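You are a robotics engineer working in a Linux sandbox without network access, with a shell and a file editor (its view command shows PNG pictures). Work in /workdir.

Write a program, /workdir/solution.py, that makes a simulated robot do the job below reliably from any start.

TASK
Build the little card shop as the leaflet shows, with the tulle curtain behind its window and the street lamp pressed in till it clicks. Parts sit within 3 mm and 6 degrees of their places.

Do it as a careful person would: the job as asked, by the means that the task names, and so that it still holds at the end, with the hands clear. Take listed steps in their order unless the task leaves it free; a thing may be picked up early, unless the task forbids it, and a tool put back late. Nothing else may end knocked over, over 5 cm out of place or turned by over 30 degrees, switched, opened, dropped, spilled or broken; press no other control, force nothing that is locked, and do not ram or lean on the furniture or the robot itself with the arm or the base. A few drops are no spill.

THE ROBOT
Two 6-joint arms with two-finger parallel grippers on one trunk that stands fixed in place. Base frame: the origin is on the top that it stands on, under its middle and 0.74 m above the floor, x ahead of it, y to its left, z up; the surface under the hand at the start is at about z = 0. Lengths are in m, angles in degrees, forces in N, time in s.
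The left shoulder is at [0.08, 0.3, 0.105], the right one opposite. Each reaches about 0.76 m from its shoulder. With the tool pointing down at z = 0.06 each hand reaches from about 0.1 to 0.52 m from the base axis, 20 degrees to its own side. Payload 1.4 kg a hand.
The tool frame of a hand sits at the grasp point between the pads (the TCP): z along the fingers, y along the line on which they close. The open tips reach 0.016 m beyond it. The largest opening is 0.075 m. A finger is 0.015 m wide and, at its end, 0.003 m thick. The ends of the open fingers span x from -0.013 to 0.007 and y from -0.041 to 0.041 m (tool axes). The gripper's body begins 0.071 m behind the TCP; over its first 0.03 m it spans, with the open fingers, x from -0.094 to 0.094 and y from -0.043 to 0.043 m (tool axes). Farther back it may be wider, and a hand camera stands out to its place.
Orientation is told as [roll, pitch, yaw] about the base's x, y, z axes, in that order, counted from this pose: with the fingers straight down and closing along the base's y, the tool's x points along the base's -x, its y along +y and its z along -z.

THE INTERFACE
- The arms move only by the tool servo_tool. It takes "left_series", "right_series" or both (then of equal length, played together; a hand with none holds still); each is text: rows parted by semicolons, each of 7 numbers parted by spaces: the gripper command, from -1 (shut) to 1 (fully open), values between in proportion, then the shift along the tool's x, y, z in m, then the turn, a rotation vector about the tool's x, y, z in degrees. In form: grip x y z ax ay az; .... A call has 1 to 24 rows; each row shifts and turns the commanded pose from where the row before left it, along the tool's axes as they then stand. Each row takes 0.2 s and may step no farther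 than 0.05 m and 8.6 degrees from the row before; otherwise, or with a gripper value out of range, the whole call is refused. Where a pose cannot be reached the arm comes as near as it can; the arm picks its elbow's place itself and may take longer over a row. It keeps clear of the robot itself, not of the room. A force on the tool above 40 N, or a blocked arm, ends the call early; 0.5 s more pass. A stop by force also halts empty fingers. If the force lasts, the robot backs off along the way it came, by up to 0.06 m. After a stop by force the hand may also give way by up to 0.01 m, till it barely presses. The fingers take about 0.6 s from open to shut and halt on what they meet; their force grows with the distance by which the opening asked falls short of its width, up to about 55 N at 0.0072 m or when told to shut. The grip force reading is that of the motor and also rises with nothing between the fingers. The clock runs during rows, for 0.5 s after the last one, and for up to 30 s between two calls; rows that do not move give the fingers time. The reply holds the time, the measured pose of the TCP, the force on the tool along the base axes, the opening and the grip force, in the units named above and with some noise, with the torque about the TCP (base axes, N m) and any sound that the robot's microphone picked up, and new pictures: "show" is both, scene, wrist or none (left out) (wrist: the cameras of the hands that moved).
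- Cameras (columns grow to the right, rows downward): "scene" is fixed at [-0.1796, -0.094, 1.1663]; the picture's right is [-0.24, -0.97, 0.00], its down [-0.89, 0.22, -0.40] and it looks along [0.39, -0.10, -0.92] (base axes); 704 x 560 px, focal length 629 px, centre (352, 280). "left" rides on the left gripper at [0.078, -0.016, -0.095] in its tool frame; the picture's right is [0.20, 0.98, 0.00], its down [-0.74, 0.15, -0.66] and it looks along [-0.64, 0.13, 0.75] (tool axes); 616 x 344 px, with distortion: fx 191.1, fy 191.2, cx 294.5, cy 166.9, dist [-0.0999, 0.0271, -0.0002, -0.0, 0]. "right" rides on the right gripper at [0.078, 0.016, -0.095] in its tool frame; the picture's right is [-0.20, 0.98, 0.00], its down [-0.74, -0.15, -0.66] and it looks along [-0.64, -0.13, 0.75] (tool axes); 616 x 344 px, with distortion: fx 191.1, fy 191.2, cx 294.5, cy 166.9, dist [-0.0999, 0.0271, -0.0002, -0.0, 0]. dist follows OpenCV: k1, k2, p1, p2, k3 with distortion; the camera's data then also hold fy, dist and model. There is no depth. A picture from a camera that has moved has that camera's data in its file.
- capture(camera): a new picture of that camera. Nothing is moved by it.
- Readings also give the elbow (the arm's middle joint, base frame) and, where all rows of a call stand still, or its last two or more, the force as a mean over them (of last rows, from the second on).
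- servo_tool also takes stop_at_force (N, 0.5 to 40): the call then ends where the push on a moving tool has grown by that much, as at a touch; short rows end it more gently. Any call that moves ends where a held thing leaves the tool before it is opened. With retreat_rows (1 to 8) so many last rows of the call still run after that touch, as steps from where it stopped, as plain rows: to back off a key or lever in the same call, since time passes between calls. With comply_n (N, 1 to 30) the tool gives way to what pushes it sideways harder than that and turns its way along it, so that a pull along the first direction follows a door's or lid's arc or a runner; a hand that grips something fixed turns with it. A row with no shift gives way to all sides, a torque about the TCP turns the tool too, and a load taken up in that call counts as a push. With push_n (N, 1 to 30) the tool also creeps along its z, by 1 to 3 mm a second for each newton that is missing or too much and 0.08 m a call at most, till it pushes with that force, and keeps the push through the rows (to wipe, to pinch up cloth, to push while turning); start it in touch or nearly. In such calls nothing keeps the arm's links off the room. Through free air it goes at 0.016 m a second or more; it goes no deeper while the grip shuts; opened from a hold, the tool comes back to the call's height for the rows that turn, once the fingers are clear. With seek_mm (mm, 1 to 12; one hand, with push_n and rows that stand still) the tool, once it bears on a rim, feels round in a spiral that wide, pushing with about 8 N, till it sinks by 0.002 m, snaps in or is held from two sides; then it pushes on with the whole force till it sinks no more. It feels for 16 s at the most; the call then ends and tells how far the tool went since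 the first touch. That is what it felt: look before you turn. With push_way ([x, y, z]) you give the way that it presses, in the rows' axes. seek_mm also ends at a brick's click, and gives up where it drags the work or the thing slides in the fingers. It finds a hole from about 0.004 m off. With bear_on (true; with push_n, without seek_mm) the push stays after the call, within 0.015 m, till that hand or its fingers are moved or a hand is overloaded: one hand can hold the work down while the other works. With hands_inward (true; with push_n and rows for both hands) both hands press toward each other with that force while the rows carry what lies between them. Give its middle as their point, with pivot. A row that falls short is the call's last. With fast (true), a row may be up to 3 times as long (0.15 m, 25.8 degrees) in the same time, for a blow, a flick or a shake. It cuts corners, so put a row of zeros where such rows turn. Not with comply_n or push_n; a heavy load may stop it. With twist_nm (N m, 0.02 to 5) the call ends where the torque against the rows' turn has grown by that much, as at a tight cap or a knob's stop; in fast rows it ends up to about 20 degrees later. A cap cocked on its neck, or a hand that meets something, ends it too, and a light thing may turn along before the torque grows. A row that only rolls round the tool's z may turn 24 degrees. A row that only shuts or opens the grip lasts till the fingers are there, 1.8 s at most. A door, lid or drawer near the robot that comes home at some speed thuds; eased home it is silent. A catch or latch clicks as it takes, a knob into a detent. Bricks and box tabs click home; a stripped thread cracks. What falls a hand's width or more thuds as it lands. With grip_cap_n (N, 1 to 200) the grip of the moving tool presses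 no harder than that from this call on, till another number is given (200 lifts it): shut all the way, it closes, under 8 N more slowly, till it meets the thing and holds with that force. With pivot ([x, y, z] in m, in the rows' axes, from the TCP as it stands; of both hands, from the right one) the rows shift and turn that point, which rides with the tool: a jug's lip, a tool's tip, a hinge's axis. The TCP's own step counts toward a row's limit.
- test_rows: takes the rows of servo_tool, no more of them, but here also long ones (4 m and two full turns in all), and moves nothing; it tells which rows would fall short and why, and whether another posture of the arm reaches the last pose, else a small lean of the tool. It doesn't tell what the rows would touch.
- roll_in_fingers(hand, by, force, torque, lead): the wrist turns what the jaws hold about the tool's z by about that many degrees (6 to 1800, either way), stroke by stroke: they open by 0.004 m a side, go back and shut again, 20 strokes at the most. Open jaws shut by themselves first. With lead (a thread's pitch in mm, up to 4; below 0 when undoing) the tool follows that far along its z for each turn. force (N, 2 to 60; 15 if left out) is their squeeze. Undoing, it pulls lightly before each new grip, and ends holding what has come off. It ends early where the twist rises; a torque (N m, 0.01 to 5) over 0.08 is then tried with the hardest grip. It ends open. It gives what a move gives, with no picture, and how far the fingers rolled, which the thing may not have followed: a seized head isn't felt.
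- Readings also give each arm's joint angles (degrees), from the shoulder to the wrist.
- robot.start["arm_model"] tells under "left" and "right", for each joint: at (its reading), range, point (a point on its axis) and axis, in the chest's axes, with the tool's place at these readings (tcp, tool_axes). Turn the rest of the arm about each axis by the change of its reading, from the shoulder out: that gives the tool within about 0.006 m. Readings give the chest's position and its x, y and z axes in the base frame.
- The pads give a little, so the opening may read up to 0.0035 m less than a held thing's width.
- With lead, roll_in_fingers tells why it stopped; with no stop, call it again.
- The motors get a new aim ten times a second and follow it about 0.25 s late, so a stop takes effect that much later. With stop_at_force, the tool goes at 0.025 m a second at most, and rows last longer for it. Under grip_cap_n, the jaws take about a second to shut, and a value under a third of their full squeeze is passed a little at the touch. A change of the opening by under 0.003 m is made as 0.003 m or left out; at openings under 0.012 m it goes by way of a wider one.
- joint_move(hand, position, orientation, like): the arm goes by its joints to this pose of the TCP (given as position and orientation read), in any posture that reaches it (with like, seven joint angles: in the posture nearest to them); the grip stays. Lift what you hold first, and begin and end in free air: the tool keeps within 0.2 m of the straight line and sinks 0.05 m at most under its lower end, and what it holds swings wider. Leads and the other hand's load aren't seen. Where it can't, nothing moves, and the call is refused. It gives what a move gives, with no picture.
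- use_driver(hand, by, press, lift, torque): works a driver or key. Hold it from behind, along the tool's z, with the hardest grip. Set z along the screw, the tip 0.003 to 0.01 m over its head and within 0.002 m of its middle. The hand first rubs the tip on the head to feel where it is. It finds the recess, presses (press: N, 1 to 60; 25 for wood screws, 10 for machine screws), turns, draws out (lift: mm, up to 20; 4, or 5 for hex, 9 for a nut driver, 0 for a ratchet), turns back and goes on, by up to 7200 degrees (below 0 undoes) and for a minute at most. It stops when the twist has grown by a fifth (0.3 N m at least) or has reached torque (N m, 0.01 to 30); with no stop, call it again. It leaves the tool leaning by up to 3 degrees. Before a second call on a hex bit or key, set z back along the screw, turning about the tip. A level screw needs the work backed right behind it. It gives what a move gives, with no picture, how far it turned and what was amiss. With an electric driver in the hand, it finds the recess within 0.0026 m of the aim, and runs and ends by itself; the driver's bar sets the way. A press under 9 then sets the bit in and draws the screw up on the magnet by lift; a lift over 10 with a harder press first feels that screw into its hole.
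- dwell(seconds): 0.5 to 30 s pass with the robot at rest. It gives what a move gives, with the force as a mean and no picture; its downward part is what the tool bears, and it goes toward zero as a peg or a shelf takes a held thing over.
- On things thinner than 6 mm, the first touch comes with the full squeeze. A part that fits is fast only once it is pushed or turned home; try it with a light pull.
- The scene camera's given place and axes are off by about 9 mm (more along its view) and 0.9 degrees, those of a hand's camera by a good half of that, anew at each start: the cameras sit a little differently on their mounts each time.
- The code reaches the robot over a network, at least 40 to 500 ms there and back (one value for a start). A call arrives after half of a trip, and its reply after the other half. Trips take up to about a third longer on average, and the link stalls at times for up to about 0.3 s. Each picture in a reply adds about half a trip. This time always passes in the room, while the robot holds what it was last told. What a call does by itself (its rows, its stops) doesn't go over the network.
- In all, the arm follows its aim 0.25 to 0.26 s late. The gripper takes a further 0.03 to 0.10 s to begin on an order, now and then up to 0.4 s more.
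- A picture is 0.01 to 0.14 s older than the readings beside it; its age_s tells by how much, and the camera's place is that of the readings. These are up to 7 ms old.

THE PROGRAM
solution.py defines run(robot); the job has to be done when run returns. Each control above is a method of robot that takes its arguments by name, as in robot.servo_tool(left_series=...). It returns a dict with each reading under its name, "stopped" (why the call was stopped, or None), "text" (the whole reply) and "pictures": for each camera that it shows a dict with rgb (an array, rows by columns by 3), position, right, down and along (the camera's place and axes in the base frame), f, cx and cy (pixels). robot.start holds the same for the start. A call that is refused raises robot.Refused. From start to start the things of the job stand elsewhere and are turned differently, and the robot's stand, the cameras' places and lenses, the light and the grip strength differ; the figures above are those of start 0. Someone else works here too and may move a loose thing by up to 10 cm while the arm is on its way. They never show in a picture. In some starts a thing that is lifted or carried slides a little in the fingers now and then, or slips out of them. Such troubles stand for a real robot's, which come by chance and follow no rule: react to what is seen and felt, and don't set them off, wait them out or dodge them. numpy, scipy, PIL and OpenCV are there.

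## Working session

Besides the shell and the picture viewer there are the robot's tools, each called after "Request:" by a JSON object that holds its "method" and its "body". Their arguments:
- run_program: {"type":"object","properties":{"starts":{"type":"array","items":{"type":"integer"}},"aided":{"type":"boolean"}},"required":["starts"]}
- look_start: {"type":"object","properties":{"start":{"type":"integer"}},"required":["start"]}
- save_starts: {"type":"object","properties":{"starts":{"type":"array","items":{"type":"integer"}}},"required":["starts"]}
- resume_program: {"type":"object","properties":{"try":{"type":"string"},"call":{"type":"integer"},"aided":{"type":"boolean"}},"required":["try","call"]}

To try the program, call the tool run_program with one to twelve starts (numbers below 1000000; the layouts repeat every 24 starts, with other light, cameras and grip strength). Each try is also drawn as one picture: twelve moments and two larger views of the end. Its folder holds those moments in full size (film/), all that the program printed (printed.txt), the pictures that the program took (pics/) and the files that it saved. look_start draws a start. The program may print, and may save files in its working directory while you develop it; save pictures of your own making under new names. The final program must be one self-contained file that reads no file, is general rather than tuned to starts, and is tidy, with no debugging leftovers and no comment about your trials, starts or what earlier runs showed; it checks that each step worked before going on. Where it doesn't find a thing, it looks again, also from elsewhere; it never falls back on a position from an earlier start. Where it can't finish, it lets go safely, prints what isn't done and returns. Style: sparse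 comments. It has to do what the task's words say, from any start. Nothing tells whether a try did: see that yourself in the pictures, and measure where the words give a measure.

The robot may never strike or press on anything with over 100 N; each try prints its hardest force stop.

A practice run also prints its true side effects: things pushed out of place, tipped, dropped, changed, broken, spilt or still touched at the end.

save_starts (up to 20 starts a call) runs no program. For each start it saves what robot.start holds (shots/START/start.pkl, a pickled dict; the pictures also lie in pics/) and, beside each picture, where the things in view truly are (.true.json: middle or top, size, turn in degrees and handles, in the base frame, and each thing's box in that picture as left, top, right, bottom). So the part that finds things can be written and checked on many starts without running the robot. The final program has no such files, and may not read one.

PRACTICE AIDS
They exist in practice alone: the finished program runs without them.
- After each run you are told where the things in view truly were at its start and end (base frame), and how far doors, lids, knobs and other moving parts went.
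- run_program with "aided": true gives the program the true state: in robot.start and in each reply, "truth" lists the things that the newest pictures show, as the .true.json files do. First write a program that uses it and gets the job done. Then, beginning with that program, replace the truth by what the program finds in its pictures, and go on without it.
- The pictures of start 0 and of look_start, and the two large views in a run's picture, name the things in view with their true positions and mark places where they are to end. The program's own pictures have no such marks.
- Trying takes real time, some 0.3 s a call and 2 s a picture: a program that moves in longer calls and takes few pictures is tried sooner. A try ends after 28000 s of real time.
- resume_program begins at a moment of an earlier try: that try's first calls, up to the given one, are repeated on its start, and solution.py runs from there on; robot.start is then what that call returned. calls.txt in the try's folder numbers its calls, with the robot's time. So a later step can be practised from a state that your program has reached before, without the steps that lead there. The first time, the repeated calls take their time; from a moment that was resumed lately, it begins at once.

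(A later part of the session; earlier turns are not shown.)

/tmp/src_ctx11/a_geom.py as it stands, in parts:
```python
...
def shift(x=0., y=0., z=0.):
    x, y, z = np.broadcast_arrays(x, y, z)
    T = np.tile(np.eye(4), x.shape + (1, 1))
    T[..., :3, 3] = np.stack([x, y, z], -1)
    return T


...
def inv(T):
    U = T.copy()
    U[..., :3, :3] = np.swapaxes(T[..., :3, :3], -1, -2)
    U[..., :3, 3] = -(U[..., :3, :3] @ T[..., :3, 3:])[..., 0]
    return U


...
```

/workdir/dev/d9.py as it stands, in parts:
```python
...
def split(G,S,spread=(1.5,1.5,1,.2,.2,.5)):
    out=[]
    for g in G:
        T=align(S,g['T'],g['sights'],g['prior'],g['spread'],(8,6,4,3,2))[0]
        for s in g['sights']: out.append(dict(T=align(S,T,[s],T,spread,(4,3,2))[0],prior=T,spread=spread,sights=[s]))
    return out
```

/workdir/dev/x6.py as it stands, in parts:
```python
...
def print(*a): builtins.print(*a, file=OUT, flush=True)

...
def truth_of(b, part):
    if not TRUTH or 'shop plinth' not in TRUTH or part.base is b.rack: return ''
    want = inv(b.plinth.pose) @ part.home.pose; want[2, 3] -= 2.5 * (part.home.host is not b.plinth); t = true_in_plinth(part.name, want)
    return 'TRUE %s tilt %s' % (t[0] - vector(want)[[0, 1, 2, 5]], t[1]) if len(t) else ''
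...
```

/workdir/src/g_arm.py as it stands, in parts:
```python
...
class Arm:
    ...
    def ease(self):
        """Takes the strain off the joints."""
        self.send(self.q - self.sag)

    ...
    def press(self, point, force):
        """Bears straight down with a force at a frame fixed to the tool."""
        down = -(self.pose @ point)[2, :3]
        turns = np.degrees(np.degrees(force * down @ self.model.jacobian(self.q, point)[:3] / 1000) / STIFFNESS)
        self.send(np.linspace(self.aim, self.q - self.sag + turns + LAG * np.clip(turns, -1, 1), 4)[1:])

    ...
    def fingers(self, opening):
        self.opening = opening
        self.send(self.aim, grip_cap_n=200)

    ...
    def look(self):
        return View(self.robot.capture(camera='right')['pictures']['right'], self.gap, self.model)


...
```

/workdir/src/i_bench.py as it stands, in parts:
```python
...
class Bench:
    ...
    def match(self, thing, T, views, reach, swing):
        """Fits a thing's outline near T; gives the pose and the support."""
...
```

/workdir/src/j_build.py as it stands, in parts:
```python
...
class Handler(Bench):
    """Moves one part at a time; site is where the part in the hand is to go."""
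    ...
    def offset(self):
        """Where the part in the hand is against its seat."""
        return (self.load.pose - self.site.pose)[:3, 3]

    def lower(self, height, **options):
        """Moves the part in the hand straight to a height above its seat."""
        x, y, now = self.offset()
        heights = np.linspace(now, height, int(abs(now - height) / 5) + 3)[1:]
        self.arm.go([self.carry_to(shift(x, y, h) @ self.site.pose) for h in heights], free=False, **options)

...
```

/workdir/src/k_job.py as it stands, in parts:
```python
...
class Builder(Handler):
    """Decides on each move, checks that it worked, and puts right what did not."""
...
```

```bash
cd /workdir && cat mk.sh dev/hook.py dev/x6.py dev/sum.py dev/off.py dev/rl.py dev/ed.py; ls dev dev/tmp
```

```text
#!/bin/bash
cd /workdir; cat src/[a-y]_*.py "$@" > solution.py; python -c "import solution" && wc -l solution.py


# ================================================================ dev
import pickle, time
np.set_printoptions(precision=2, suppress=True, linewidth=170)
LOG = []; TAG = ['']; TRUTH = {}
NAMES = {'counter': 'little shop counter', 'dress form': 'little dress form', 'lamp': 'little street lamp', 'roof': 'lattice roof',
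         'chimney': 'brick chimney', 'left pot': 'little rose pot', 'right pot': 'little rose pot', 'curtain': 'tulle curtain',
         'rear wall': 'striped rear wall', 'left wall': 'short side wall', 'right wall': 'short side wall', 'gate': 'arched gate',
         'front wall': 'shop front wall', 'sign': 'roof sign', 'plinth': 'shop plinth'}
B = [None]


def note_truth(r):
    d = {}
    for t in r.get('truth') or []:
        T = shift(t['centre'][0] * 1000, t['centre'][1] * 1000, t['foot_top_z'][0] * 1000) @ turn('z', t['yaw'])
        if not any(np.linalg.norm(T - U) < 3 for U, _ in d.get(t['name'], [])):
            d.setdefault(t['name'], []).append((T, t))
    TRUTH.update(d)
    return d


def _look(self):
    r = self.robot.capture(camera='right'); p = dict(r['pictures']['right']); note_truth(r); b = B[0]
    v = View(p, self.gap, self.model); v.index = len(LOG)
    p.update(tag=TAG[0], gap=self.gap / 1000, truth=r.get('truth'), q=self.q, aim=self.aim, model=self.model.values,
             things={t.name: (t.pose, t.local if t is b.load else None) for t in [b.plinth, b.rack] + b.parts if t.local is not None and (t.base is not b.rack or b.rack.local is not None)}, n=COUNT[0], site=b.site.pose if b.load else None, shown=getattr(b, 'shown', None))
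    LOG.append(p)
    return v
Arm.look = _look


def true_in_plinth(name, near=None):
    P = TRUTH['shop plinth'][0][0]
    l = [(vector(inv(P) @ T)[[0, 1, 2, 5]], t['tilt']) for T, t in TRUTH.get(NAMES[name], [])]
    return l if near is None or not l else min(l, key=lambda x: np.linalg.norm(x[0][:2] - near[:2, 3]))


def extra(r):
    return [l[:230] for l in r['text'].split('\n') if not l.startswith(('left', 'chest', 'right_', 't:', 'truth', 'right joints'))]


CALLS = []; STATES = {}; RESUME = None; COUNT = [0]


class Spy:
    def __init__(self, robot): self._r = robot
    def __getattr__(self, k):
        f = getattr(self._r, k)
        if k not in ('servo_tool', 'capture', 'joint_move', 'dwell', 'test_rows'): return f
        def g(**kw):
            COUNT[0] += 1
            r = f(**kw)
            if k not in ('capture', 'test_rows'):
                CALLS.append(dict(n=COUNT[0], kind=k, tag=TAG[0], t=r['t'], force=r['right_ft_force'], torque=r['right_wrist_torque'], gap=r['right_finger_gap'], extra=extra(r), stopped=r['stopped'],
                                  joints=r['right_joint angles'], opts={a: v for a, v in kw.items() if a != 'right_series'}))
                if r['stopped'] or CALLS[-1]['extra']: print('   !! call', COUNT[0], r['stopped'], CALLS[-1]['extra'])
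            return r
        return g


_send = Arm.send
def _send2(self, path, **o):
    r = _send(self, path, **o); CALLS[-1].update(aim=self.aim.copy(), q=self.q.copy(), sag=self.sag.copy())
    return r
Arm.send = _send2


def snapshot(b):
    a = b.arm
    STATES[COUNT[0]] = pickle.loads(pickle.dumps(dict(n=COUNT[0], tag=TAG[0], model=a.model.values, arm={k: getattr(a, k) for k in ('aim', 'sag', 'opening', 'in_step')}, load=b.load and b.load.name,
        b={k: v for k, v in vars(b).items() if k in ('shown', 'grip', 'margin', 'grasp', 'twist', 'shaken')}, unchecked=[p.name for p in b.unchecked], imprint=vars(b.imprint) if b.load else None, flags={t.name: (t.seated, t.dropped, t.sway, t.bias, t.settings) for t in b.parts}, truth=TRUTH,
        things={t.name: ('arm' if t.base is a else t.base and t.base.name, t.local) for t in [b.plinth, b.rack] + b.parts},
        site=b.load and (b.site.host and b.site.host.name, b.site.mouth, b.site.depth, b.site.attitude))))
    return COUNT[0]


def restore(b, S):
    a = b.arm; a.model = Kinematics(S['model']); vars(a).update(S['arm']); vars(b).update(S['b']); COUNT[0] = S['n']; TRUTH.update(S['truth'])
    by = {t.name: t for t in [b.plinth, b.rack] + b.parts}; by['arm'] = a; by[None] = None
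    for n, (base, local) in S['things'].items(): by[n].base, by[n].local = by[base], local
    if S['site']: b.site = Site(by[S['site'][0]], *S['site'][1:])
    b.load = by[S['load']]; b.unchecked = [by[n] for n in S.get('unchecked', [])]
    for n, f in S['flags'].items(): by[n].seated, by[n].dropped, by[n].sway, by[n].bias, by[n].settings = f
    if b.load: b.imprint = Imprint.__new__(Imprint); vars(b.imprint).update(S['imprint'])


def save():
    for i in range(0, min(len(LOG), 500), 50): pickle.dump(LOG[i:i + 50], open('log%03d.pkl' % i, 'wb'))
    pickle.dump((CALLS, STATES), open('calls.pkl', 'wb'))

import builtins
def print(*a): builtins.print(*a, file=OUT, flush=True)

def wrap_print(name, show, cls=Builder, before=False):
    f = getattr(cls, name)
    def g(self, *a, **k):
        if before: show(self, *a)
        r = f(self, *a, **k)
        if not before: show(self, *a)
        return r
    setattr(cls, name, g)
def rel(b): return vector(inv(b.site.pose) @ b.load.pose)
def F(b): return b.arm.reply['right_ft_force']
def truth_of(b, part):
    if not TRUTH or 'shop plinth' not in TRUTH or part.base is b.rack: return ''
    want = inv(b.plinth.pose) @ part.home.pose; want[2, 3] -= 2.5 * (part.home.host is not b.plinth); t = true_in_plinth(part.name, want)
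    return 'TRUE %s tilt %s' % (t[0] - vector(want)[[0, 1, 2, 5]], t[1]) if len(t) else ''
def show_load(b, v):
    d = getattr(b.imprint, 'dbg', None); b.imprint.dbg = None
    if d and d[1] > d[0] + .04: print('   load', len(LOG) - 1, '%.2f %.2f' % d[:2], d[2], 'SLID' if d[1] >= d[0] + .1 else '')
wrap_print('lower', lambda b, h: print('   lower %.0f' % h, rel(b), 'F', F(b)))
wrap_print('wedge', lambda b: print('   wedge', rel(b), 'F', F(b)))
wrap_print('straddle', lambda b, p, g: print('   straddle', vector(inv(p.pose @ g) @ b.arm.pose), p.bias))
wrap_print('check_load', show_load)
wrap_print('track_plinth', lambda b, v: print('   plinth', vector(b.plinth.pose)[[0, 1, 2, 5]], np.array(v.dbg).round(2)))
wrap_print('locate', lambda b, t, *a: print('   locate', t.name, len(LOG) - 1, '%.2f' % b.support, vector(t.pose)[[0, 1, 2, 5]]))
wrap_print('search', lambda b, t, *a: print('   search', t.name, '%.2f %.2f' % b.found, '' if t.local is None else 'tilt %.0f' % tilt_of(t.pose)))
wrap_print('press', lambda a, p, f: print('   press', f, rel(B[0]), 'F', F(B[0])), Arm)
wrap_print('close_on', lambda b, p, g, r: print('==', p.name, 'cost %.1f' % b.cost, 'tilt %.0f' % np.degrees(np.arcsin(g[2, 0])), g[:3, 3], 'to', np.round(b.site.mouth), 'pic', len(LOG), 'call', COUNT[0]), before=True)
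wrap_print('lift', lambda b, d: print('   gap %.1f force %.0f' % (b.arm.gap, b.arm.reply['right_grip_force']), 'call', snapshot(b)))
wrap_print('take', lambda b, p, g: print('   take', vector(b.shown @ g), vector(p.local @ g)))
wrap_print('examine', lambda b, p: print(' examine', p.name, '%.2f' % b.seen[0], b.seen[1].round(1), truth_of(b, p), 'pic', len(LOG), np.round(b.seen[2], 2)))
wrap_print('click_in', lambda b: (b.arm.look(), print(' clicked', truth_of(b, b.load))))
wrap_print('advance', lambda b, p: (TAG.__setitem__(0, p.name), snapshot(b)), before=True)
wrap_print('recover', lambda b, t: print(' recover', COUNT[0], len(LOG)), before=True)
wrap_print('survey', lambda b: TAG.__setitem__(0, 'survey'), before=True)
_init = Builder.__init__
def _init2(self, robot):
    _init(self, robot); B[0] = self
    if RESUME: restore(self, RESUME); self.survey = lambda: None
Builder.__init__ = _init2
_run = run


def run(robot):
    global OUT; OUT = open('dev.txt', 'w')
    try:
        _run(Spy(robot)); B[0].arm.look(); print('t', B[0].arm.reply['t'])
    except Exception:
        import traceback; print('CRASH', traceback.format_exc())
    finally:
        save(); OUT.close()
import sys,glob,re
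for f in sorted(glob.glob('/workdir/runs/%03d_*start*/dev.txt'%int(sys.argv[1]))):
    if len(sys.argv)>2 and f.split('start')[1].split('/')[0] not in sys.argv[2:]: continue
    t=open(f).read();out=[];last=None;name=''
    for l in t.split('\n'):
        if l.startswith('=='): name=l[3:].split(' cost')[0];tries=0;cur=len(out);out.append('')
        if re.match(r'   lower (-2|75|-4|2) ',l) and name:
            tries+=1
            if tries>2: out[cur]='%s x%d'%(name,tries)
        if 'SLID' in l: out.append('slid '+name+re.sub(' +',' ',l[l.index('['):-5]))
        if '!! call' in l and 'snap' not in l and 'left the' not in l and 'stopped' not in l: out.append('!'+re.sub(r'.*\(row \d+: |.*\[','',l)[:22])
        m=re.match(r' (examine|clicked) ?(.*?) ?([\d.]+ \[.*?\])? ?TRUE \[(.*?)\] tilt (\d+)',l)
        if m:
            v=[float(x) for x in m[4].split()]
            if max(map(abs,v[:2]))>2.4 or abs(v[2])>1.6 or int(m[5])>3: out.append('BAD %s %s t%s'%(m[2] or 'lamp',[round(x) for x in v[:3]],m[5]))
        if l and not l.startswith((' ','==')): out.append(l.replace('Trouble with the ','T:').replace(' does not stand right; it is taken again.',' redo')[:90]);last=l
    o2=[]
    for o in out:
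        if o and (not o2 or o2[-1]!=o): o2.append(o)
    print(f.split('/')[3][4:],' | '.join(o2))
"""offline builder from a logged picture or snapshot"""
from rl import *
class Fake:
    start=pickle.load(open('/workdir/shots/0/start.pkl','rb'))
    def servo_tool(self,**k): return dict(self.start,stopped=None,text="")
    def test_rows(self,**k): return {'text':'ok'}
def from_pic(p):
    b=Builder(Fake());b.margin=14;b.arm.model=Kinematics(p['model']);b.arm.q=b.arm.aim=p['q'];b.arm.gap=b.arm.opening=p['gap']*1000
    th=p['things'];b.plinth.put(th['plinth'][0]);b.rack.put(th['rack'][0])
    for t in b.parts:
        T,loc=th[t.name]
        if loc is not None: t.base,t.local,b.load=b.arm,loc,t
        elif np.linalg.norm((T-t.home.pose)[:3,3])<12: t.put(T,t.home.host);t.seated=True
        elif t.slot and abs(T[2,3]-6)<3: t.put(T,b.rack)
        else: t.put(T)
    b.by={t.name:t for t in b.parts}
    return b
def from_state(run,n):
    S=pickle.load(open(f'/workdir/runs/{rn(run)}/calls.pkl','rb'))[1];S=S[min(S,key=lambda k:abs(k-n))]
    b=Builder(Fake());a=b.arm;b.margin=14;a.model=Kinematics(S['model']);vars(a).update(S['arm']);a.q=a.aim
    by={t.name:t for t in [b.plinth,b.rack]+b.parts};b.by=dict(by);by['arm']=a;by[None]=None
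    for n,(base,local) in S['things'].items(): by[n].base,by[n].local=by[base],local
    b.load=by[S['load']]
    for n,f in S['flags'].items(): by[n].seated,by[n].dropped=f[:2]
    return b
from lib import *
def rn(run):
    a=run.strip('/').split('_');return glob.glob('/workdir/runs/%03d_*%s'%(int(a[0]),'start'+a[1].replace('start','') if len(a)>1 else ''))[0].split('/')[-1]
def load(run):
    L=[p for f in sorted(glob.glob(f'/workdir/runs/{rn(run)}/log*.pkl')) for p in pickle.load(open(f,'rb'))]
    class Lazy(dict):
        def __missing__(s,i):
            p=L[i];v=View(p,p['gap']*1000,Kinematics(p['model']));v.p=p;s[i]=v;return v
    return L,Lazy()
def calls(run): return pickle.load(open(f'/workdir/runs/{rn(run)}/calls.pkl','rb'))[0]
_pl=Thing('plinth',PLINTH);KIT={p.name:p for p in kit(_pl,Thing('rack',RACK))};SH={n:p.shape for n,p in KIT.items()};SH.update(plinth=PLINTH,rack=RACK)
def scr(v,*but): return [v.fingers]+[(SH[n],T) for n,(T,_) in v.p['things'].items() if n not in but]
def whole(v,names,S=2.9):
    pts=[]
    for n,col in zip(names,[(0,255,0),(255,0,255),(0,255,255),(255,255,0)]*4):
        T=v.p['things'][n][0];p,_=v.outline(SH[n],T,scr(v,n));pts.append((v.pixel(apply(inv(v.camera)@T,p)),col))
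    return zoom(v,np.array([[0,0],[615,343]]),S=S,pad=0,pts=pts)
NAMES = {'counter': 'little shop counter', 'dress form': 'little dress form', 'lamp': 'little street lamp', 'roof': 'lattice roof',
         'chimney': 'brick chimney', 'left pot': 'little rose pot', 'right pot': 'little rose pot', 'curtain': 'tulle curtain',
         'rear wall': 'striped rear wall', 'left wall': 'short side wall', 'right wall': 'short side wall', 'gate': 'arched gate',
         'front wall': 'shop front wall', 'sign': 'roof sign', 'plinth': 'shop plinth'}
def tr(p,name): return [t for t in p['truth'] or [] if t['name']==NAMES[name]]
def true_centre(p,name):
    """true centre of the held part in my world, by way of the plinth"""
    P=tr(p,'plinth');t=tr(p,name)
    if not P or not t: return None
    t=max(t,key=lambda t:t['centre'][2]);P=P[0];Pt=shift(P['centre'][0]*1000,P['centre'][1]*1000,0)@turn('z',P['yaw'])
    return apply(p['things']['plinth'][0]@inv(Pt),[np.array(t['centre'])*1000])[0]
def episodes(L):
    out={}
    for i,p in enumerate(L):
        if p['tag'] in KIT: out.setdefault(p['tag'],[]).append(i)
    return out
def true_local(L,V,name,idx):
    """true centre in the hand frame"""
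    c=[apply(inv(V[i].hand),[true_centre(L[i],name)])[0] for i in idx if L[i]['things'][name][1] is not None and i>=idx[0]+5 and true_centre(L[i],name) is not None]
    return np.mean(c,0) if c else None
SURVEYS=['020_start%d/'%s for s in (1,2,3,4,9,11,14,16,18,21,22,23)]
def survey(run):
    """views re-placed with the calibrated model, and true poses in my world"""
    L=pickle.load(open(glob.glob(f'/workdir/runs/{run}log.pkl')[0],'rb'));m=Kinematics(L[19]['model'])
    V=[View(p,p['gap']*1000,m) for p in L[:19]];T={}
    for p in L[:20]:
        for t in p['truth'] or []:
            U=shift(t['centre'][0]*1000,t['centre'][1]*1000,t['foot_top_z'][0]*1000)@turn('z',t['yaw'])
            l=T.setdefault(t['name'],[]);k=[i for i,W in enumerate(l) if np.linalg.norm(W-U)<3]
            if not k: l.append(U)
    P=L[19]['things']['plinth'][0];Q=T['shop plinth'][-1]
    a=np.angle(complex(*(P[:2,3]-BASE[:2]))/complex(*(Q[:2,3]-BASE[:2])),deg=True);A=shift(*BASE)@turn('z',a)@shift(*-BASE);A=P@inv(Q)
    out={n:[A@U for U in T.get(NAMES[n],[])] for n in NAMES}
    out['rack']=[A@level(T['shop front wall'][0],0)@shift(0,-56)];out['plinth']=[P]
    return V,out,m
def sub(p, old, new):
    p='/workdir/'+('' if '/' in p else 'src/')+p;s=open(p).read(); assert s.count(old)==1, (p, old[:60], s.count(old)); open(p,'w').write(s.replace(old,new))
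def between(p, a, b, new):
    p='/workdir/'+('' if '/' in p else 'src/')+p;s=open(p).read(); i=s.index(a); j=s.index(b, i) if b else len(s); open(p,'w').write(s[:i]+new+s[j:])
dev:
_state.py
base0.py
cam0.py
d9.py
e1.py
e2.py
e3.py
e4.py
e5.py
ed.py
hook.py
lib.py
off.py
resume.py
rl.py
sheet.py
sum.py
tmp
x1.py
x10.py
x11.py
x12.py
x13.py
x14.py
x15.py
x2.py
x3.py
x4.py
x5.py
x6.py
x7.py
x8.py
x9.py

dev/tmp:
d4.py
d5.py
d6.py
e1.py
f1.py
f2.py
f3.py
f4.py
f5.py
f6.py
f7.py
g1.py
k2.py
p1.py
p2.py
v1.py
v2.py
v3.py
```

```bash
cd /workdir && for s in 36 39; do echo "=== $s"; awk '/^== lamp/{f=1} /^== roof/{f=0} f' runs/043_start$s/dev.txt | grep -v 'plinth\|locate\|search' | cut -c1-150 | head -60; done
```

```text
=== 36
== lamp cost 0.8 tilt -0 [ 0.  0. 23.] to [-80. -60.  16.] pic 162 call 627
   take [-1.06 -0.51 -0.17  0.83 -0.62  0.  ] [-1.06 -0.51 -0.17  0.83 -0.62  0.  ]
   gap 16.3 force 59 call 639
   lower -2 [ 0.55 -1.05  1.65 -0.36 -0.41  0.03] F [0.6, -0.2, 3.5]
   lower 2 [ 0.03 -0.04  1.77 -0.31  0.16  0.13] F [-1.0, 0.8, -1.4]
   press 8 [-1.23 -0.12  0.83 -0.45  0.42  0.23] F [3.3, -1.5, 9.9]
   press 14 [-9.86 -0.49 -1.31 -0.54  1.93  0.3 ] F [1.7, -1.0, 14.9]
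   press 20 [-24.19  -8.56  -6.4   -2.39   5.12   0.44] F [0.9, -1.5, 17.4]
Trouble with the lamp: it did not click.
 recover 668 170
   load 170 0.06 0.19 [-0.25 -0.5   0.25] SLID
   lower -3 [-1.39  0.52 -2.13 -0.05  0.17  0.08] F [-0.2, -0.5, 0.6]
== lamp cost 0.8 tilt -0 [ 0.  0. 23.] to [-80. -60.  16.] pic 172 call 679
Trouble with the lamp: the lamp is not where it was.
 recover 688 175
== lamp cost 6.5 tilt -60 [-9.53  0.   71.5 ] to [  96. -618.    0.] pic 187 call 718
   take [-0.16 -0.52  0.47 -1.53  0.07  0.19] [-0.16 -0.52  0.47 -1.53  0.07  0.19]
   gap 15.0 force 59 call 731
   lower -3 [ 4.27 -8.21  0.09 -0.68 -0.45  0.01] F [1.1, 0.3, 3.5]
== lamp cost 0.8 tilt -0 [ 0.  0. 23.] to [-80. -60.  16.] pic 193 call 741
   take [ 1.63 -0.66  0.07  0.2   0.36 -0.  ] [ 1.63 -0.66  0.07  0.2   0.36 -0.  ]
   gap 16.3 force 59 call 756
   load 199 0.13 0.18 [0.   7.25 7.  ] 
   lower -2 [ 0.49 -0.76  0.96 -0.29  0.01  0.08] F [1.3, -0.5, 3.6]
   lower 2 [ 0.72 -2.53  0.85  0.14  0.12 -0.02] F [-2.4, 1.2, -1.4]
   press 8 [ 2.15 -2.24  0.52  0.28  0.11  0.19] F [-2.9, 0.7, 6.2]
   press 14 [ 1.87 -0.4  -0.06  0.63  0.16  0.29] F [0.2, -0.7, 12.8]
   press 20 [-6.6  13.36 -5.42  3.68  1.71  0.52] F [3.6, -2.5, 18.2]
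Trouble with the lamp: it did not click.
 recover 783 201
   load 201 0.07 0.33 [-0.25 -2.    1.5 ] SLID
   lower -3 [-2.95 -2.2  -0.88 -0.17  0.28  0.05] F [0.9, -1.4, 0.9]
== lamp cost 0.8 tilt -0 [ 0.  0. 23.] to [-80. -60.  16.] pic 203 call 794
Trouble with the lamp: the lamp is not where it was.
 recover 802 206
== lamp cost 7.5 tilt -60 [-9.53  0.   71.5 ] to [  96. -618.    0.] pic 218 call 833
   take [-1.19 -0.44 -0.93  1.12  0.61 -0.07] [-1.19 -0.44 -0.93  1.12  0.61 -0.07]
   !! call 843 stopped in row 7 (right hand): the held thing left the tool; the commanded pose is now the measured one ['stopped in row 7 (right hand)
Trouble with the lamp: stopped in row 7 (right hand): the held thing left the tool; the commanded pose is now the measured one.
 recover 843 221
== lamp cost 11.8 tilt -60 [-9.53  0.   71.5 ] to [  96. -618.    0.] pic 229 call 866
   take [-0.69 -0.64 -0.83 -1.84  0.67  0.24] [-0.69 -0.64 -0.83 -1.84  0.67  0.24]
   gap 14.7 force 59 call 877
   lower -3 [ 1.14 -0.96 -0.06 -0.24 -0.24  0.22] F [-0.7, -1.2, 1.6]
== lamp cost 0.8 tilt -0 [ 0.  0. 23.] to [-80. -60.  16.] pic 235 call 887
   take [-1.54 -0.66  1.4   0.08  0.08 -0.  ] [-1.54 -0.66  1.4   0.08  0.08 -0.  ]
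   gap 16.3 force 59 call 898
   lower -2 [-0.18  0.29  0.74  0.13 -0.37  0.15] F [-1.0, 0.8, 3.1]
   lower 2 [-0.85 -0.46 -3.36 -0.56 -0.19  0.15] F [-1.3, -0.2, -1.4]
   press 8 [-1.62 -0.44 -4.04 -0.84 -0.17  0.15] F [-1.9, 0.4, 8.0]
   press 14 [-1.4  -0.87 -4.57 -1.26 -0.15  0.15] F [-0.8, 0.0, 13.8]
   !! call 923 None ['heard: snap']
   press 20 [-0.93 -1.15 -5.9  -1.41 -0.29  0.25] F [1.6, -1.4, 20.8]
 clicked TRUE [   0.59   -0.32    0.   -111.  ] tilt 0
 examine curtain 0.63 [-0.2  1.6  0.7  1.7 -0.2  0.3] TRUE [   1.19    0.66   -0.   -179.  ] tilt 0 pic 246 2
 examine gate 0.53 [ 0.  -0.7 -0.3 -0.1 -0.  -0.9] TRUE [  0.5    0.39  -0.   179.  ] tilt 0 pic 252 6
=== 39
== lamp cost 0.8 tilt -0 [ 0.  0. 23.] to [-80. -60.  16.] pic 141 call 553
   take [-1.02 -0.08  1.59 -0.36  0.02 -0.  ] [-1.02 -0.08  1.59 -0.36  0.02 -0.  ]
   gap 16.5 force 55 call 565
   lower -2 [ 0.62  0.04  0.69 -0.07  0.1   0.21] F [1.8, -1.5, 5.0]
   lower 2 [ 0.5  -0.83  1.79 -0.2  -0.09  0.31] F [0.8, -0.3, -1.2]
   press 8 [ 1.8  -1.59  1.7  -0.29 -0.35  0.41] F [1.1, -0.2, 9.5]
   press 14 [ 1.2  -5.76  0.46 -1.13 -0.19  0.33] F [0.9, -0.7, 12.7]
   press 20 [ -5.8  -11.78  -1.99  -2.54   1.46   0.09] F [2.7, 0.1, 16.0]
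Trouble with the lamp: it did not click.
 recover 587 149
   load 149 0.12 0.24 [ 0.5 -3.5  1. ] SLID
   lower -3 [ 0.82 -2.85  0.97 -0.23 -0.02  0.01] F [-0.1, -0.5, 4.8]
== lamp cost 0.8 tilt -0 [ 0.  0. 23.] to [-80. -60.  16.] pic 151 call 598
Trouble with the lamp: the lamp is not where it was.
 recover 607 154
== lamp cost 6.0 tilt 60 [-9.53  0.   71.5 ] to [  96. -618.    0.] pic 166 call 637
   take [ 0.28  0.31 -1.09 -1.94  0.26 -0.15] [ 0.28  0.31 -1.09 -1.94  0.26 -0.15]
   gap 15.0 force 54 call 651
   lower -3 [ 0.05  2.54  0.21 -0.1  -0.22  0.08] F [0.8, -0.5, 2.4]
== lamp cost 0.8 tilt -0 [ 0.  0. 23.] to [-80. -60.  16.] pic 172 call 661
   take [-1.33  0.19  0.21  0.58 -0.06  0.  ] [-1.33  0.19  0.21  0.58 -0.06  0.  ]
   gap 16.5 force 55 call 672
   lower -2 [-0.04 -0.52  1.28 -0.23  0.12 -0.03] F [0.3, -1.6, 4.7]
   lower 2 [ 0.26 -0.71  1.68 -0.04  0.04 -0.02] F [-0.9, 1.0, -1.4]
   press 8 [-1.3  -0.65  0.89 -0.01  0.32 -0.02] F [0.0, 0.4, 8.7]
   press 14 [-1.13  1.16  0.42  0.49  0.35 -0.31] F [0.0, -0.5, 11.9]
   press 20 [ 3.86 13.03 -3.36  2.99 -0.68 -0.43] F [1.0, 0.4, 16.5]
Trouble with the lamp: it did not click.
 recover 694 180
   load 180 0.32 0.36 [-1.25  2.    5.5 ] 
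   load 181 0.27 0.34 [-0.25 -0.75 -0.25] 
   lower -3 [-0.3  -1.4  -2.79 -0.17 -0.01  0.02] F [-0.8, -0.5, 0.7]
== lamp cost 0.8 tilt -0 [ 0.  0. 23.] to [-80. -60.  16.] pic 182 call 705
Trouble with the lamp: the lamp is not where it was.
 recover 713 185
== lamp cost 0.7 tilt -0 [ 0.  0. 23.] to [-80. -60.  16.] pic 191 call 729
   take [ 0.51  0.26 -0.23  0.98 -0.23 -0.  ] [ 0.51  0.26 -0.23  0.98 -0.23 -0.  ]
   gap 16.3 force 55 call 740
   lower -2 [-0.33 -0.03  2.09  0.07  0.05 -0.06] F [0.4, -2.0, 6.8]
   lower 2 [-0.08 -0.93  1.66  0.07  0.07 -0.06] F [-1.2, -0.4, -1.3]
   press 8 [-1.34 -0.06  0.6   0.51  0.45 -0.16] F [0.0, 0.3, 9.0]
   press 14 [-1.05  0.5   0.15  0.89  0.62 -0.26] F [0.1, -1.1, 15.0]
   !! call 762 None ['heard: snap']
   press 20 [-2.2   2.9  -1.59  1.6   0.63 -0.55] F [0.9, -2.0, 18.2]
 clicked TRUE [-0.19 -0.43 -0.   62.  ] tilt 0
 examine curtain 0.76 [0.3 1.4 0.  1.8 0.7 1.2] TRUE [  -0.95   -0.57   -0.   -179.  ] tilt 0 pic 202 2
 examine gate 0.50 [ 0.7  0.1 -0.1  0.7  0.3  0.4] TRUE [  0.05  -1.11  -0.   179.  ] tilt 0 pic 204 2
```

```bash
cd /workdir && cat > dev/tmp/l1.py <<'E'
import glob,re,sys
for f in sorted(glob.glob('/workdir/runs/0[34]*/dev.txt')):
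    if int(f.split('/')[3][:3])<int(sys.argv[1]): continue
    on=False;out=[]
    for l in open(f):
        if l.startswith('=='):
            on=l.startswith('== lamp')
            if on: out.append('\n   '+re.sub(' +',' ',l[8:l.index('to [')]))
        elif on and l.startswith('   press'):
            m=re.match(r'   press (\d+) \[(.*?)\]',l);v=[float(x) for x in m[2].split()]
            out.append('%s:(%.1f %.1f)'%(m[1],(v[0]**2+v[1]**2)**.5,v[2]))
        elif on and 'snap' in l: out.append('SNAP')
    if out: print(f.split('/')[3],' '.join(out).strip())
E
python dev/tmp/l1.py 31
```

```text
032_start15 cost 0.8 tilt -0 [ 0. 0. 23.]  8:(3.5 -1.5) SNAP 14:(3.3 -2.7)
032_start16 cost 0.8 tilt -0 [ 0. 0. 23.]  8:(2.2 -0.2) SNAP 14:(2.9 -1.1)
032_start4 cost 0.8 tilt -0 [ 0. 0. 23.]  8:(3.3 1.4) 14:(3.1 0.5) SNAP 20:(1.2 -1.6)
032_start6 cost 0.8 tilt -0 [ 0. 0. 23.]  8:(2.6 1.7) SNAP 14:(2.0 -0.2)
032_start9 cost 0.7 tilt -0 [ 0. 0. 23.]  8:(6.7 1.7) SNAP 14:(6.5 0.2)
033_start12 cost 0.8 tilt -0 [ 0. 0. 23.]  8:(1.0 -1.5) SNAP 14:(0.8 -3.1)
033_start13 cost 0.7 tilt -0 [ 0. 0. 23.]  8:(1.1 2.0) SNAP 14:(1.8 0.5)
033_start21 cost 0.8 tilt -0 [ 0. 0. 23.]  8:(6.7 -0.6) SNAP 14:(4.2 -3.1)
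033_start23 cost 7.4 tilt -35 [ 0. 0. 63.]  
   cost 0.8 tilt -0 [ 0. 0. 23.]  8:(3.1 -0.1) 14:(3.5 -0.6) SNAP 20:(2.9 -2.6)
033_start9 cost 0.8 tilt -0 [ 0. 0. 23.]  8:(1.2 1.8) SNAP 14:(1.3 -0.1)
034_start19 cost 0.9 tilt -0 [ 0. 0. 23.]  8:(4.2 0.0) 14:(5.8 -1.1) SNAP 20:(4.0 -3.9)
036_start28 cost 0.8 tilt -0 [ 0. 0. 23.]  8:(0.4 -4.0) SNAP 14:(1.0 -5.5)
036_start29 cost 0.8 tilt -0 [ 0. 0. 23.]  8:(1.3 0.4) SNAP 14:(1.7 -1.1)
040_start20 cost 0.8 tilt -0 [ 0. 0. 23.]  8:(0.6 1.3) SNAP 14:(0.6 0.0)
042_start2 cost 0.8 tilt -0 [ 0. 0. 23.]  8:(3.3 -0.4) 14:(4.1 -1.6) SNAP 20:(4.8 -5.0)
043_start30 cost 0.7 tilt -0 [ 0. 0. 23.]  8:(1.7 2.7) 14:(2.9 0.9) SNAP 20:(0.6 -1.9)
043_start31 cost 0.8 tilt -0 [ 0. 0. 23.]  8:(3.5 1.9) SNAP 14:(4.6 -0.8)
043_start32 cost 0.7 tilt -0 [ 0. 0. 23.]  8:(1.6 1.1) SNAP 14:(2.5 -0.2)
043_start33 cost 0.8 tilt -0 [ 0. 0. 23.]  8:(2.3 -1.0) 14:(2.4 -1.8) SNAP 20:(2.7 -4.0)
043_start36 cost 0.8 tilt -0 [ 0. 0. 23.]  8:(1.2 0.8) 14:(9.9 -1.3) 20:(25.7 -6.4) 
   cost 0.8 tilt -0 [ 0. 0. 23.]  
   cost 6.5 tilt -60 [-9.53 0. 71.5 ]  
   cost 0.8 tilt -0 [ 0. 0. 23.]  8:(3.1 0.5) 14:(1.9 -0.1) 20:(14.9 -5.4) 
   cost 0.8 tilt -0 [ 0. 0. 23.]  
   cost 7.5 tilt -60 [-9.53 0. 71.5 ]  
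   cost 11.8 tilt -60 [-9.53 0. 71.5 ]  
   cost 0.8 tilt -0 [ 0. 0. 23.]  8:(1.7 -4.0) 14:(1.6 -4.6) SNAP 20:(1.5 -5.9)
043_start37 cost 0.8 tilt -0 [ 0. 0. 23.]  8:(1.8 -0.4) 14:(1.5 -0.9) SNAP 20:(3.6 -2.7)
043_start38 cost 0.7 tilt -0 [ 0. 0. 23.]  8:(2.3 -4.6) 14:(2.7 -5.8) SNAP 20:(2.5 -7.5)
043_start39 cost 0.8 tilt -0 [ 0. 0. 23.]  8:(2.4 1.7) 14:(5.9 0.5) 20:(13.1 -2.0) 
   cost 0.8 tilt -0 [ 0. 0. 23.]  
   cost 6.0 tilt 60 [-9.53 0. 71.5 ]  
   cost 0.8 tilt -0 [ 0. 0. 23.]  8:(1.5 0.9) 14:(1.6 0.4) 20:(13.6 -3.4) 
   cost 0.8 tilt -0 [ 0. 0. 23.]  
   cost 0.7 tilt -0 [ 0. 0. 23.]  8:(1.3 0.6) 14:(1.2 0.1) SNAP 20:(3.6 -1.6)
043_start41 cost 1.7 tilt 5 [ 0. 0. 23.]  8:(1.3 1.2) 14:(2.3 -0.7) SNAP 20:(2.9 -2.5)
```

```bash
cd /workdir && cp -r src /tmp/src_ctx12 && cat dev/resume.py; python dev/resume.py 043_start36 639 | tail -2; cat > dev/x16.py <<'E'

def click_in2(self):
    arm, lamp = self.arm, self.load
    for up in (3, 3, 3, 6):
        arm.ease(); arm.ease()
        arm.fingers(28)
        lamp.local = lamp.local @ shift(z=-up)
        self.lower(2)
        arm.ease()
        arm.look(); print(' open', truth_of(self, lamp))
        arm.fingers(0)
        arm.look()
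        print(' regrip', inv(lamp.local)[2, 3] + self.offset()[2], arm.gap, truth_of(self, lamp))
    raise KeyError
Handler.click_in = click_in2
E
./mk.sh dev/hook.py dev/_state.py dev/x16.py dev/x6.py
```

```text
"""usage: resume.py RUN CALL -> dev/_state.py"""
import sys,pickle,glob,base64
C,S=pickle.load(open(glob.glob(f'/workdir/runs/{sys.argv[1]}/calls.pkl')[0],'rb'))
print(sorted(S))
open('/workdir/dev/_state.py','w').write('\nimport base64\nRESUME = pickle.loads(base64.b64decode(%r))\n'%base64.b64encode(pickle.dumps(S[int(sys.argv[2])])))
[91, 103, 123, 124, 140, 163, 164, 182, 202, 218, 243, 250, 261, 281, 282, 307, 341, 355, 380, 381, 396, 413, 414, 430, 449, 455, 462, 468, 483, 505, 506, 524, 592, 593, 605, 626, 627, 639, 670, 679, 718, 731, 741, 756, 785, 794, 833, 866, 877, 887, 898, 928, 933, 948, 966, 989, 990, 991, 992, 993, 994, 995, 996]
2139 solution.py
```

Request:
{"method": "resume_program", "body": {"try": "043_start36", "call": 639, "aided": true}}

```text
start 36: the program ran to its end; ended at 1266 s after 73 calls; force stops 0; side effects: cs lamp is still touched; picture: runs/044_start36/film.png
truly, at the start (base frame, m): shop plinth middle [0.334, -0.369, 0.051], turned 99.0 degrees; striped rear wall middle [0.357, -0.094, 0.048], turned -79.0 degrees; short side wall middle [0.2, -0.166, 0.048], turned -79.0 degrees; short side wall middle [0.24, -0.076, 0.048], turned -79.0 degrees; shop front wall middle [0.302, -0.105, 0.048], turned -79.0 degrees; tulle curtain middle [0.145, -0.177, 0.045], turned -79.0 degrees; arched gate middle [0.126, -0.089, 0.04], turned -79.0 degrees; little dress form middle [0.355, -0.542, 0.035], turned -26.0 degrees; little shop counter middle [0.16, -0.627, 0.017], turned 163.0 degrees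; little rose pot middle [0.434, -0.155, 0.016], turned -84.0 degrees; little rose pot middle [0.166, -0.528, 0.016], turned -15.0 degrees; lattice roof middle [0.404, -0.667, 0.023], turned 83.0 degrees; roof sign middle [0.182, -0.083, 0.024], turned -79.0 degrees; brick chimney middle [0.463, -0.427, 0.017], turned -75.0 degrees; little street lamp middle [0.242, -0.62, 0.038], turned 92.0 degrees; blue house page middle [0.37, 0.345, 0.005], turned -92.0 degrees
truly, at the end (base frame, m): shop plinth middle [0.334, -0.369, 0.051], turned 99.0 degrees; striped rear wall middle [0.273, -0.379, 0.058], turned 99.0 degrees; short side wall middle [0.302, -0.301, 0.058], turned -171.0 degrees; short side wall middle [0.326, -0.443, 0.058], turned -171.0 degrees; shop front wall middle [0.355, -0.366, 0.058], turned 99.0 degrees; tulle curtain middle [0.331, -0.342, 0.046], turned -81.0 degrees; arched gate middle [0.377, -0.4, 0.042], turned -81.0 degrees; little dress form middle [0.315, -0.345, 0.043], turned 42.0 degrees; little shop counter middle [0.306, -0.408, 0.025], turned -81.0 degrees; little rose pot middle [0.39, -0.354, 0.024], turned -166.0 degrees; little rose pot middle [0.384, -0.314, 0.024], turned 127.0 degrees; lattice roof middle [0.404, -0.667, 0.023], turned 83.0 degrees; roof sign middle [0.182, -0.083, 0.024], turned -79.0 degrees; little street lamp middle [0.406, -0.438, 0.046], turned 65.0 degrees; blue house page middle [0.37, 0.345, 0.005], turned -92.0 degrees; brass thumb nut middle [0.27, 0.18, 0.006], turned 90.0 degrees
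```

```bash
cd /workdir && grep -v 'plinth' runs/044_start36/dev.txt | head -24 | cut -c1-150
```

```text
 recover 643 2
   lower -2 [ 0.07 -1.26  7.51 -0.03 -0.35  0.07] F [5.2, -1.5, 7.6]
   lower 22 [-1.04 -1.4  21.67 -0.12  0.28  0.17] F [0.0, 0.5, -1.4]
   lower -2 [ 1.59  0.89  1.01 -0.07 -0.71  0.17] F [0.9, 0.3, 4.9]
   lower 2 [ 1.06  1.28  3.78  0.08 -0.32 -0.03] F [-0.9, 0.0, -0.6]
 open TRUE [  0.59  -0.32   1.   -31.  ] tilt 0
   !! call 687 None ['heard: snap']
 regrip 32.50587530186787 11.0 TRUE [  0.59  -0.32   1.   -31.  ] tilt 1
   lower 2 [ 1.17  0.56  3.24 -0.12 -0.4   0.27] F [1.3, 0.3, -0.1]
 open TRUE [  0.59  -0.32  -0.   -32.  ] tilt 0
 regrip 32.33214168334199 11.2 TRUE [  0.59  -0.32  -0.   -32.  ] tilt 0
   lower 2 [ 0.63  1.4   2.7  -0.19 -0.23  0.07] F [0.3, 0.2, -0.9]
 open TRUE [  0.59  -0.32  -0.   -33.  ] tilt 0
 regrip 34.456636928814014 11.4 TRUE [  0.59  -0.32  -0.   -33.  ] tilt 0
   lower 2 [ 0.53  1.59  0.75 -0.19 -0.01  0.17] F [-1.0, 0.5, -0.8]
 open TRUE [  0.59  -0.32  -0.   -34.  ] tilt 0
 regrip 37.85667450462557 11.799999999999999 TRUE [  0.59  -0.32  -0.   -34.  ] tilt 0
CRASH Traceback (most recent call last):
  File "solution.py", line 2135, in run
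    _run(Spy(robot)); B[0].arm.look(); print('t', B[0].arm.reply['t'])
    ~~~~^^^^^^^^^^^^
  File "solution.py", line 1971, in run
    builder.work(builder.due)
    ~~~~~~~~~~~~^^^^^^^^^^^^^
```

```bash
cd /workdir && cat > dev/x16.py <<'E'

def click_in2(self):
    arm, lamp = self.arm, self.load
    arm.ease(); arm.ease()
    arm.fingers(28)
    held_at = inv(lamp.local)[2, 3]
    lamp.local = lamp.local @ shift(z=held_at - 33)
    self.lower(1)
    arm.ease()
    arm.look(); print(' open', truth_of(self, lamp))
    arm.fingers(13)
    arm.look()
    print(' regrip', inv(lamp.local)[2, 3] + self.offset()[2], arm.gap, truth_of(self, lamp))
    for force in (4, 8, 14, 17, 20, 26, 32):
        arm.press(lamp.local @ shift(z=14), force)
        arm.look(); print('   gap', arm.gap, truth_of(self, lamp))
    raise KeyError
Builder.click_in = click_in2
E
./mk.sh dev/hook.py dev/_state.py dev/x16.py dev/x6.py
```

```text
2142 solution.py
```

Request:
{"method": "resume_program", "body": {"try": "043_start36", "call": 639, "aided": true}}

```text
start 36: the program ran to its end; ended at 1237 s after 50 calls; force stops 0; side effects: cs lamp is still touched; picture: runs/045_start36/film.png
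truly, at the start (base frame, m): shop plinth middle [0.334, -0.369, 0.051], turned 99.0 degrees; striped rear wall middle [0.357, -0.094, 0.048], turned -79.0 degrees; short side wall middle [0.2, -0.166, 0.048], turned -79.0 degrees; short side wall middle [0.24, -0.076, 0.048], turned -79.0 degrees; shop front wall middle [0.302, -0.105, 0.048], turned -79.0 degrees; tulle curtain middle [0.145, -0.177, 0.045], turned -79.0 degrees; arched gate middle [0.126, -0.089, 0.04], turned -79.0 degrees; little dress form middle [0.355, -0.542, 0.035], turned -26.0 degrees; little shop counter middle [0.16, -0.627, 0.017], turned 163.0 degrees; little rose pot middle [0.434, -0.155, 0.016], turned -84.0 degrees; little rose pot middle [0.166, -0.528, 0.016], turned -15.0 degrees; lattice roof middle [0.404, -0.667, 0.023], turned 83.0 degrees; roof sign middle [0.182, -0.083, 0.024], turned -79.0 degrees; brick chimney middle [0.463, -0.427, 0.017], turned -75.0 degrees; little street lamp middle [0.242, -0.62, 0.038], turned 92.0 degrees; blue house page middle [0.37, 0.345, 0.005], turned -92.0 degrees
truly, at the end (base frame, m): shop plinth middle [0.334, -0.369, 0.051], turned 99.0 degrees; striped rear wall middle [0.273, -0.379, 0.058], turned 99.0 degrees; short side wall middle [0.302, -0.301, 0.058], turned -170.0 degrees; short side wall middle [0.326, -0.443, 0.058], turned -171.0 degrees; shop front wall middle [0.356, -0.366, 0.058], turned 100.0 degrees; tulle curtain middle [0.337, -0.341, 0.047], turned -80.0 degrees; arched gate middle [0.378, -0.4, 0.042], turned -82.0 degrees; little dress form middle [0.315, -0.345, 0.043], turned 42.0 degrees; little shop counter middle [0.305, -0.408, 0.025], turned -80.0 degrees; little rose pot middle [0.39, -0.354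, 0.024], turned -166.0 degrees; little rose pot middle [0.383, -0.314, 0.024], turned 127.0 degrees; lattice roof middle [0.404, -0.667, 0.023], turned 83.0 degrees; roof sign middle [0.182, -0.083, 0.024], turned -79.0 degrees; little street lamp middle [0.406, -0.438, 0.046], turned 67.0 degrees; blue house page middle [0.37, 0.345, 0.005], turned -92.0 degrees; brass thumb nut middle [0.27, 0.18, 0.006], turned 90.0 degrees
```

```bash
cd /workdir && grep -v 'plinth' runs/045_start36/dev.txt | head -24 | cut -c1-150
```

```text
 recover 643 2
   lower -2 [-0.14  0.07  1.84 -0.09  0.09 -0.12] F [2.0, -0.7, 6.0]
   lower 1 [ 2.57 -1.49  0.94 -0.16 -0.03  0.18] F [1.8, -1.2, -1.3]
 open TRUE [  0.59  -0.32   1.   -30.  ] tilt 0
 regrip 35.57198848650296 13.4 TRUE [ -0.56  -1.15   1.   -30.  ] tilt 2
   press 4 [ 1.43 -0.46 -0.64  0.16  0.46  0.08] F [1.3, -0.6, 1.9]
   gap 14.1 TRUE [  0.59  -0.32   1.   -31.  ] tilt 0
   press 8 [ 0.58  0.57 -1.31  0.11  0.77  0.27] F [0.3, 0.0, 8.0]
   gap 11.4 TRUE [  0.59  -0.32   1.   -32.  ] tilt 1
   press 14 [-0.13  0.51 -1.97  0.24  0.95  0.27] F [0.6, -0.3, 13.0]
   gap 11.4 TRUE [  0.59  -0.32   1.   -32.  ] tilt 1
   !! call 682 None ['heard: snap']
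   press 17 [ 0.18  0.75 -3.18  0.19  1.05  0.47] F [1.4, -0.7, 15.7]
   gap 11.4 TRUE [  0.59  -0.32   0.   -32.  ] tilt 1
   press 20 [-0.12  1.23 -3.44  0.18  1.27  0.57] F [0.5, 0.5, 19.1]
   gap 11.4 TRUE [  0.59  -0.32   0.   -32.  ] tilt 1
   press 26 [-2.47  0.96 -4.99  0.05  1.98  0.55] F [1.2, 0.2, 24.7]
   gap 11.4 TRUE [  0.59  -0.32   0.   -32.  ] tilt 1
   press 32 [-4.09  1.03 -8.87  0.04  3.09  0.62] F [1.8, 0.5, 28.5]
   gap 11.4 TRUE [  0.59  -0.32   0.   -32.  ] tilt 1
CRASH Traceback (most recent call last):
  File "solution.py", line 2138, in run
    _run(Spy(robot)); B[0].arm.look(); print('t', B[0].arm.reply['t'])
    ~~~~^^^^^^^^^^^^
```

```bash
cd /workdir && cat dev/tmp/p2.py dev/tmp/g1.py; ls shots | tr '\n' ' '; python dev/sum.py 43 35 40 | cut -c1-600
```

```text
import sys;sys.path.insert(0,'/tmp')
from p1 import *
class R:
    start=pickle.load(open('/workdir/shots/0/start.pkl','rb'));n=0
    def servo_tool(self,**k): return dict(R.start,stopped=None,text="")
    def test_rows(self,**k): R.n+=1;return {'text':'ok'}
def one(s):
    b=Builder(R());b.plinth,b.rack,b.parts=layout(s);b.margin=14;R.n=0
    if s==2: b.parts[1].put(shift(118,-274,0))
    out=[];t0=time.time()
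    for p in b.parts:
        if p.local is None: out.append(p.name+' ?');p.put(p.home.pose,p.home.host);continue
        for k in range(3):
            try: g,site=b.plan(p,False)
            except Trouble as e: out.append(p.name+' XXX');p.put(p.home.pose,p.home.host);break
            if k or site.host is not p.home.host or b.cost>5: out.append('%s %.1f t%.0f%s'%(p.name,b.cost,np.degrees(np.arcsin(g[2,0])),'' if site.host is p.home.host else ' >%s %.0f'%(np.round(site.mouth[:2]),yaw_of(site.local))))
            p.base,p.local=site.host,site.local
            if site.host is p.home.host: break
    return '%d %s  %.0fs %d'%(s,' | '.join(out),time.time()-t0,R.n)
from multiprocessing import Pool
with Pool(2) as P:
    for l in P.imap(one,map(int,sys.argv[1:])): print(l,flush=True)
import sys;sys.path.insert(0,'/workdir/dev')
from off import *
b=from_state(sys.argv[1],99999);p=b.by[sys.argv[2]];m=b.arm.model;print(vector(p.pose),vector(b.plinth.pose),m.values[:6],p.sway)
poses,side,tilt,cost=grasps(p,by_tips(p.pose));obs=b.obstacles(p)
def why(site,rise,play):
    sites, hands = shift(z=[0, rise]) @ site, site @ poses
    q, lean = within_reach(m, sites[:, None] @ poses, sites[:, None, :3, 3], 4)
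    ok=np.isfinite(q).all((0,2));rolled = m.room(q + np.sign(q) * [0, 0, 0, 0, 0, 4]).min(0)>=1
    print('reach',ok.sum(),'rolled',rolled.sum(),'finite',np.isfinite(site_cost(m,obs,p,site,poses,rise,play)).sum())
    for s in np.unique(side):
        k=np.flatnonzero((side==s)&(np.abs(poses[:,:3,3]-poses[0,:3,3]).max(1)<.1));qq=m.joints(hands[k])
        sp=Space(m,obs,width(p,poses[k[0]])+play)
        print(s,'q6',np.nanmean(qq[:,5]).round(),' '.join('%d:%.0f/%.0f'%(tilt[i],sp.clearance(q[0,i])[0],q[0,i,5]) for i in k if ok[i]))
why(p.pose,p.depth+6,p.play);why(p.home.pose,p.home.depth+4,11)
0 1 10 11 12 13 14 15 16 17 18 19 2 20 21 22 23 24 25 26 27 3 4 5 6 7 8 9 start35 slid counter[-0.25 2. -1. ] | curtain x8 | BAD curtain [0, 7, 0] t11 | The curtain redo | slid left wall[ 0.25 3.25 -1. ] | !the arm would meet the | T:right pot: no grasp will do. | Stopping: the right pot could not be set in. | Not done: right pot, lamp, roof, chimney, sign. | t 7814.2
start40 !the arm would meet the | T:front wall: no grasp will do. | Stopping: the front wall could not be set in. | Not done: front wall, left pot, right pot, lamp, roof, chimney, sign. | t 682.7
```

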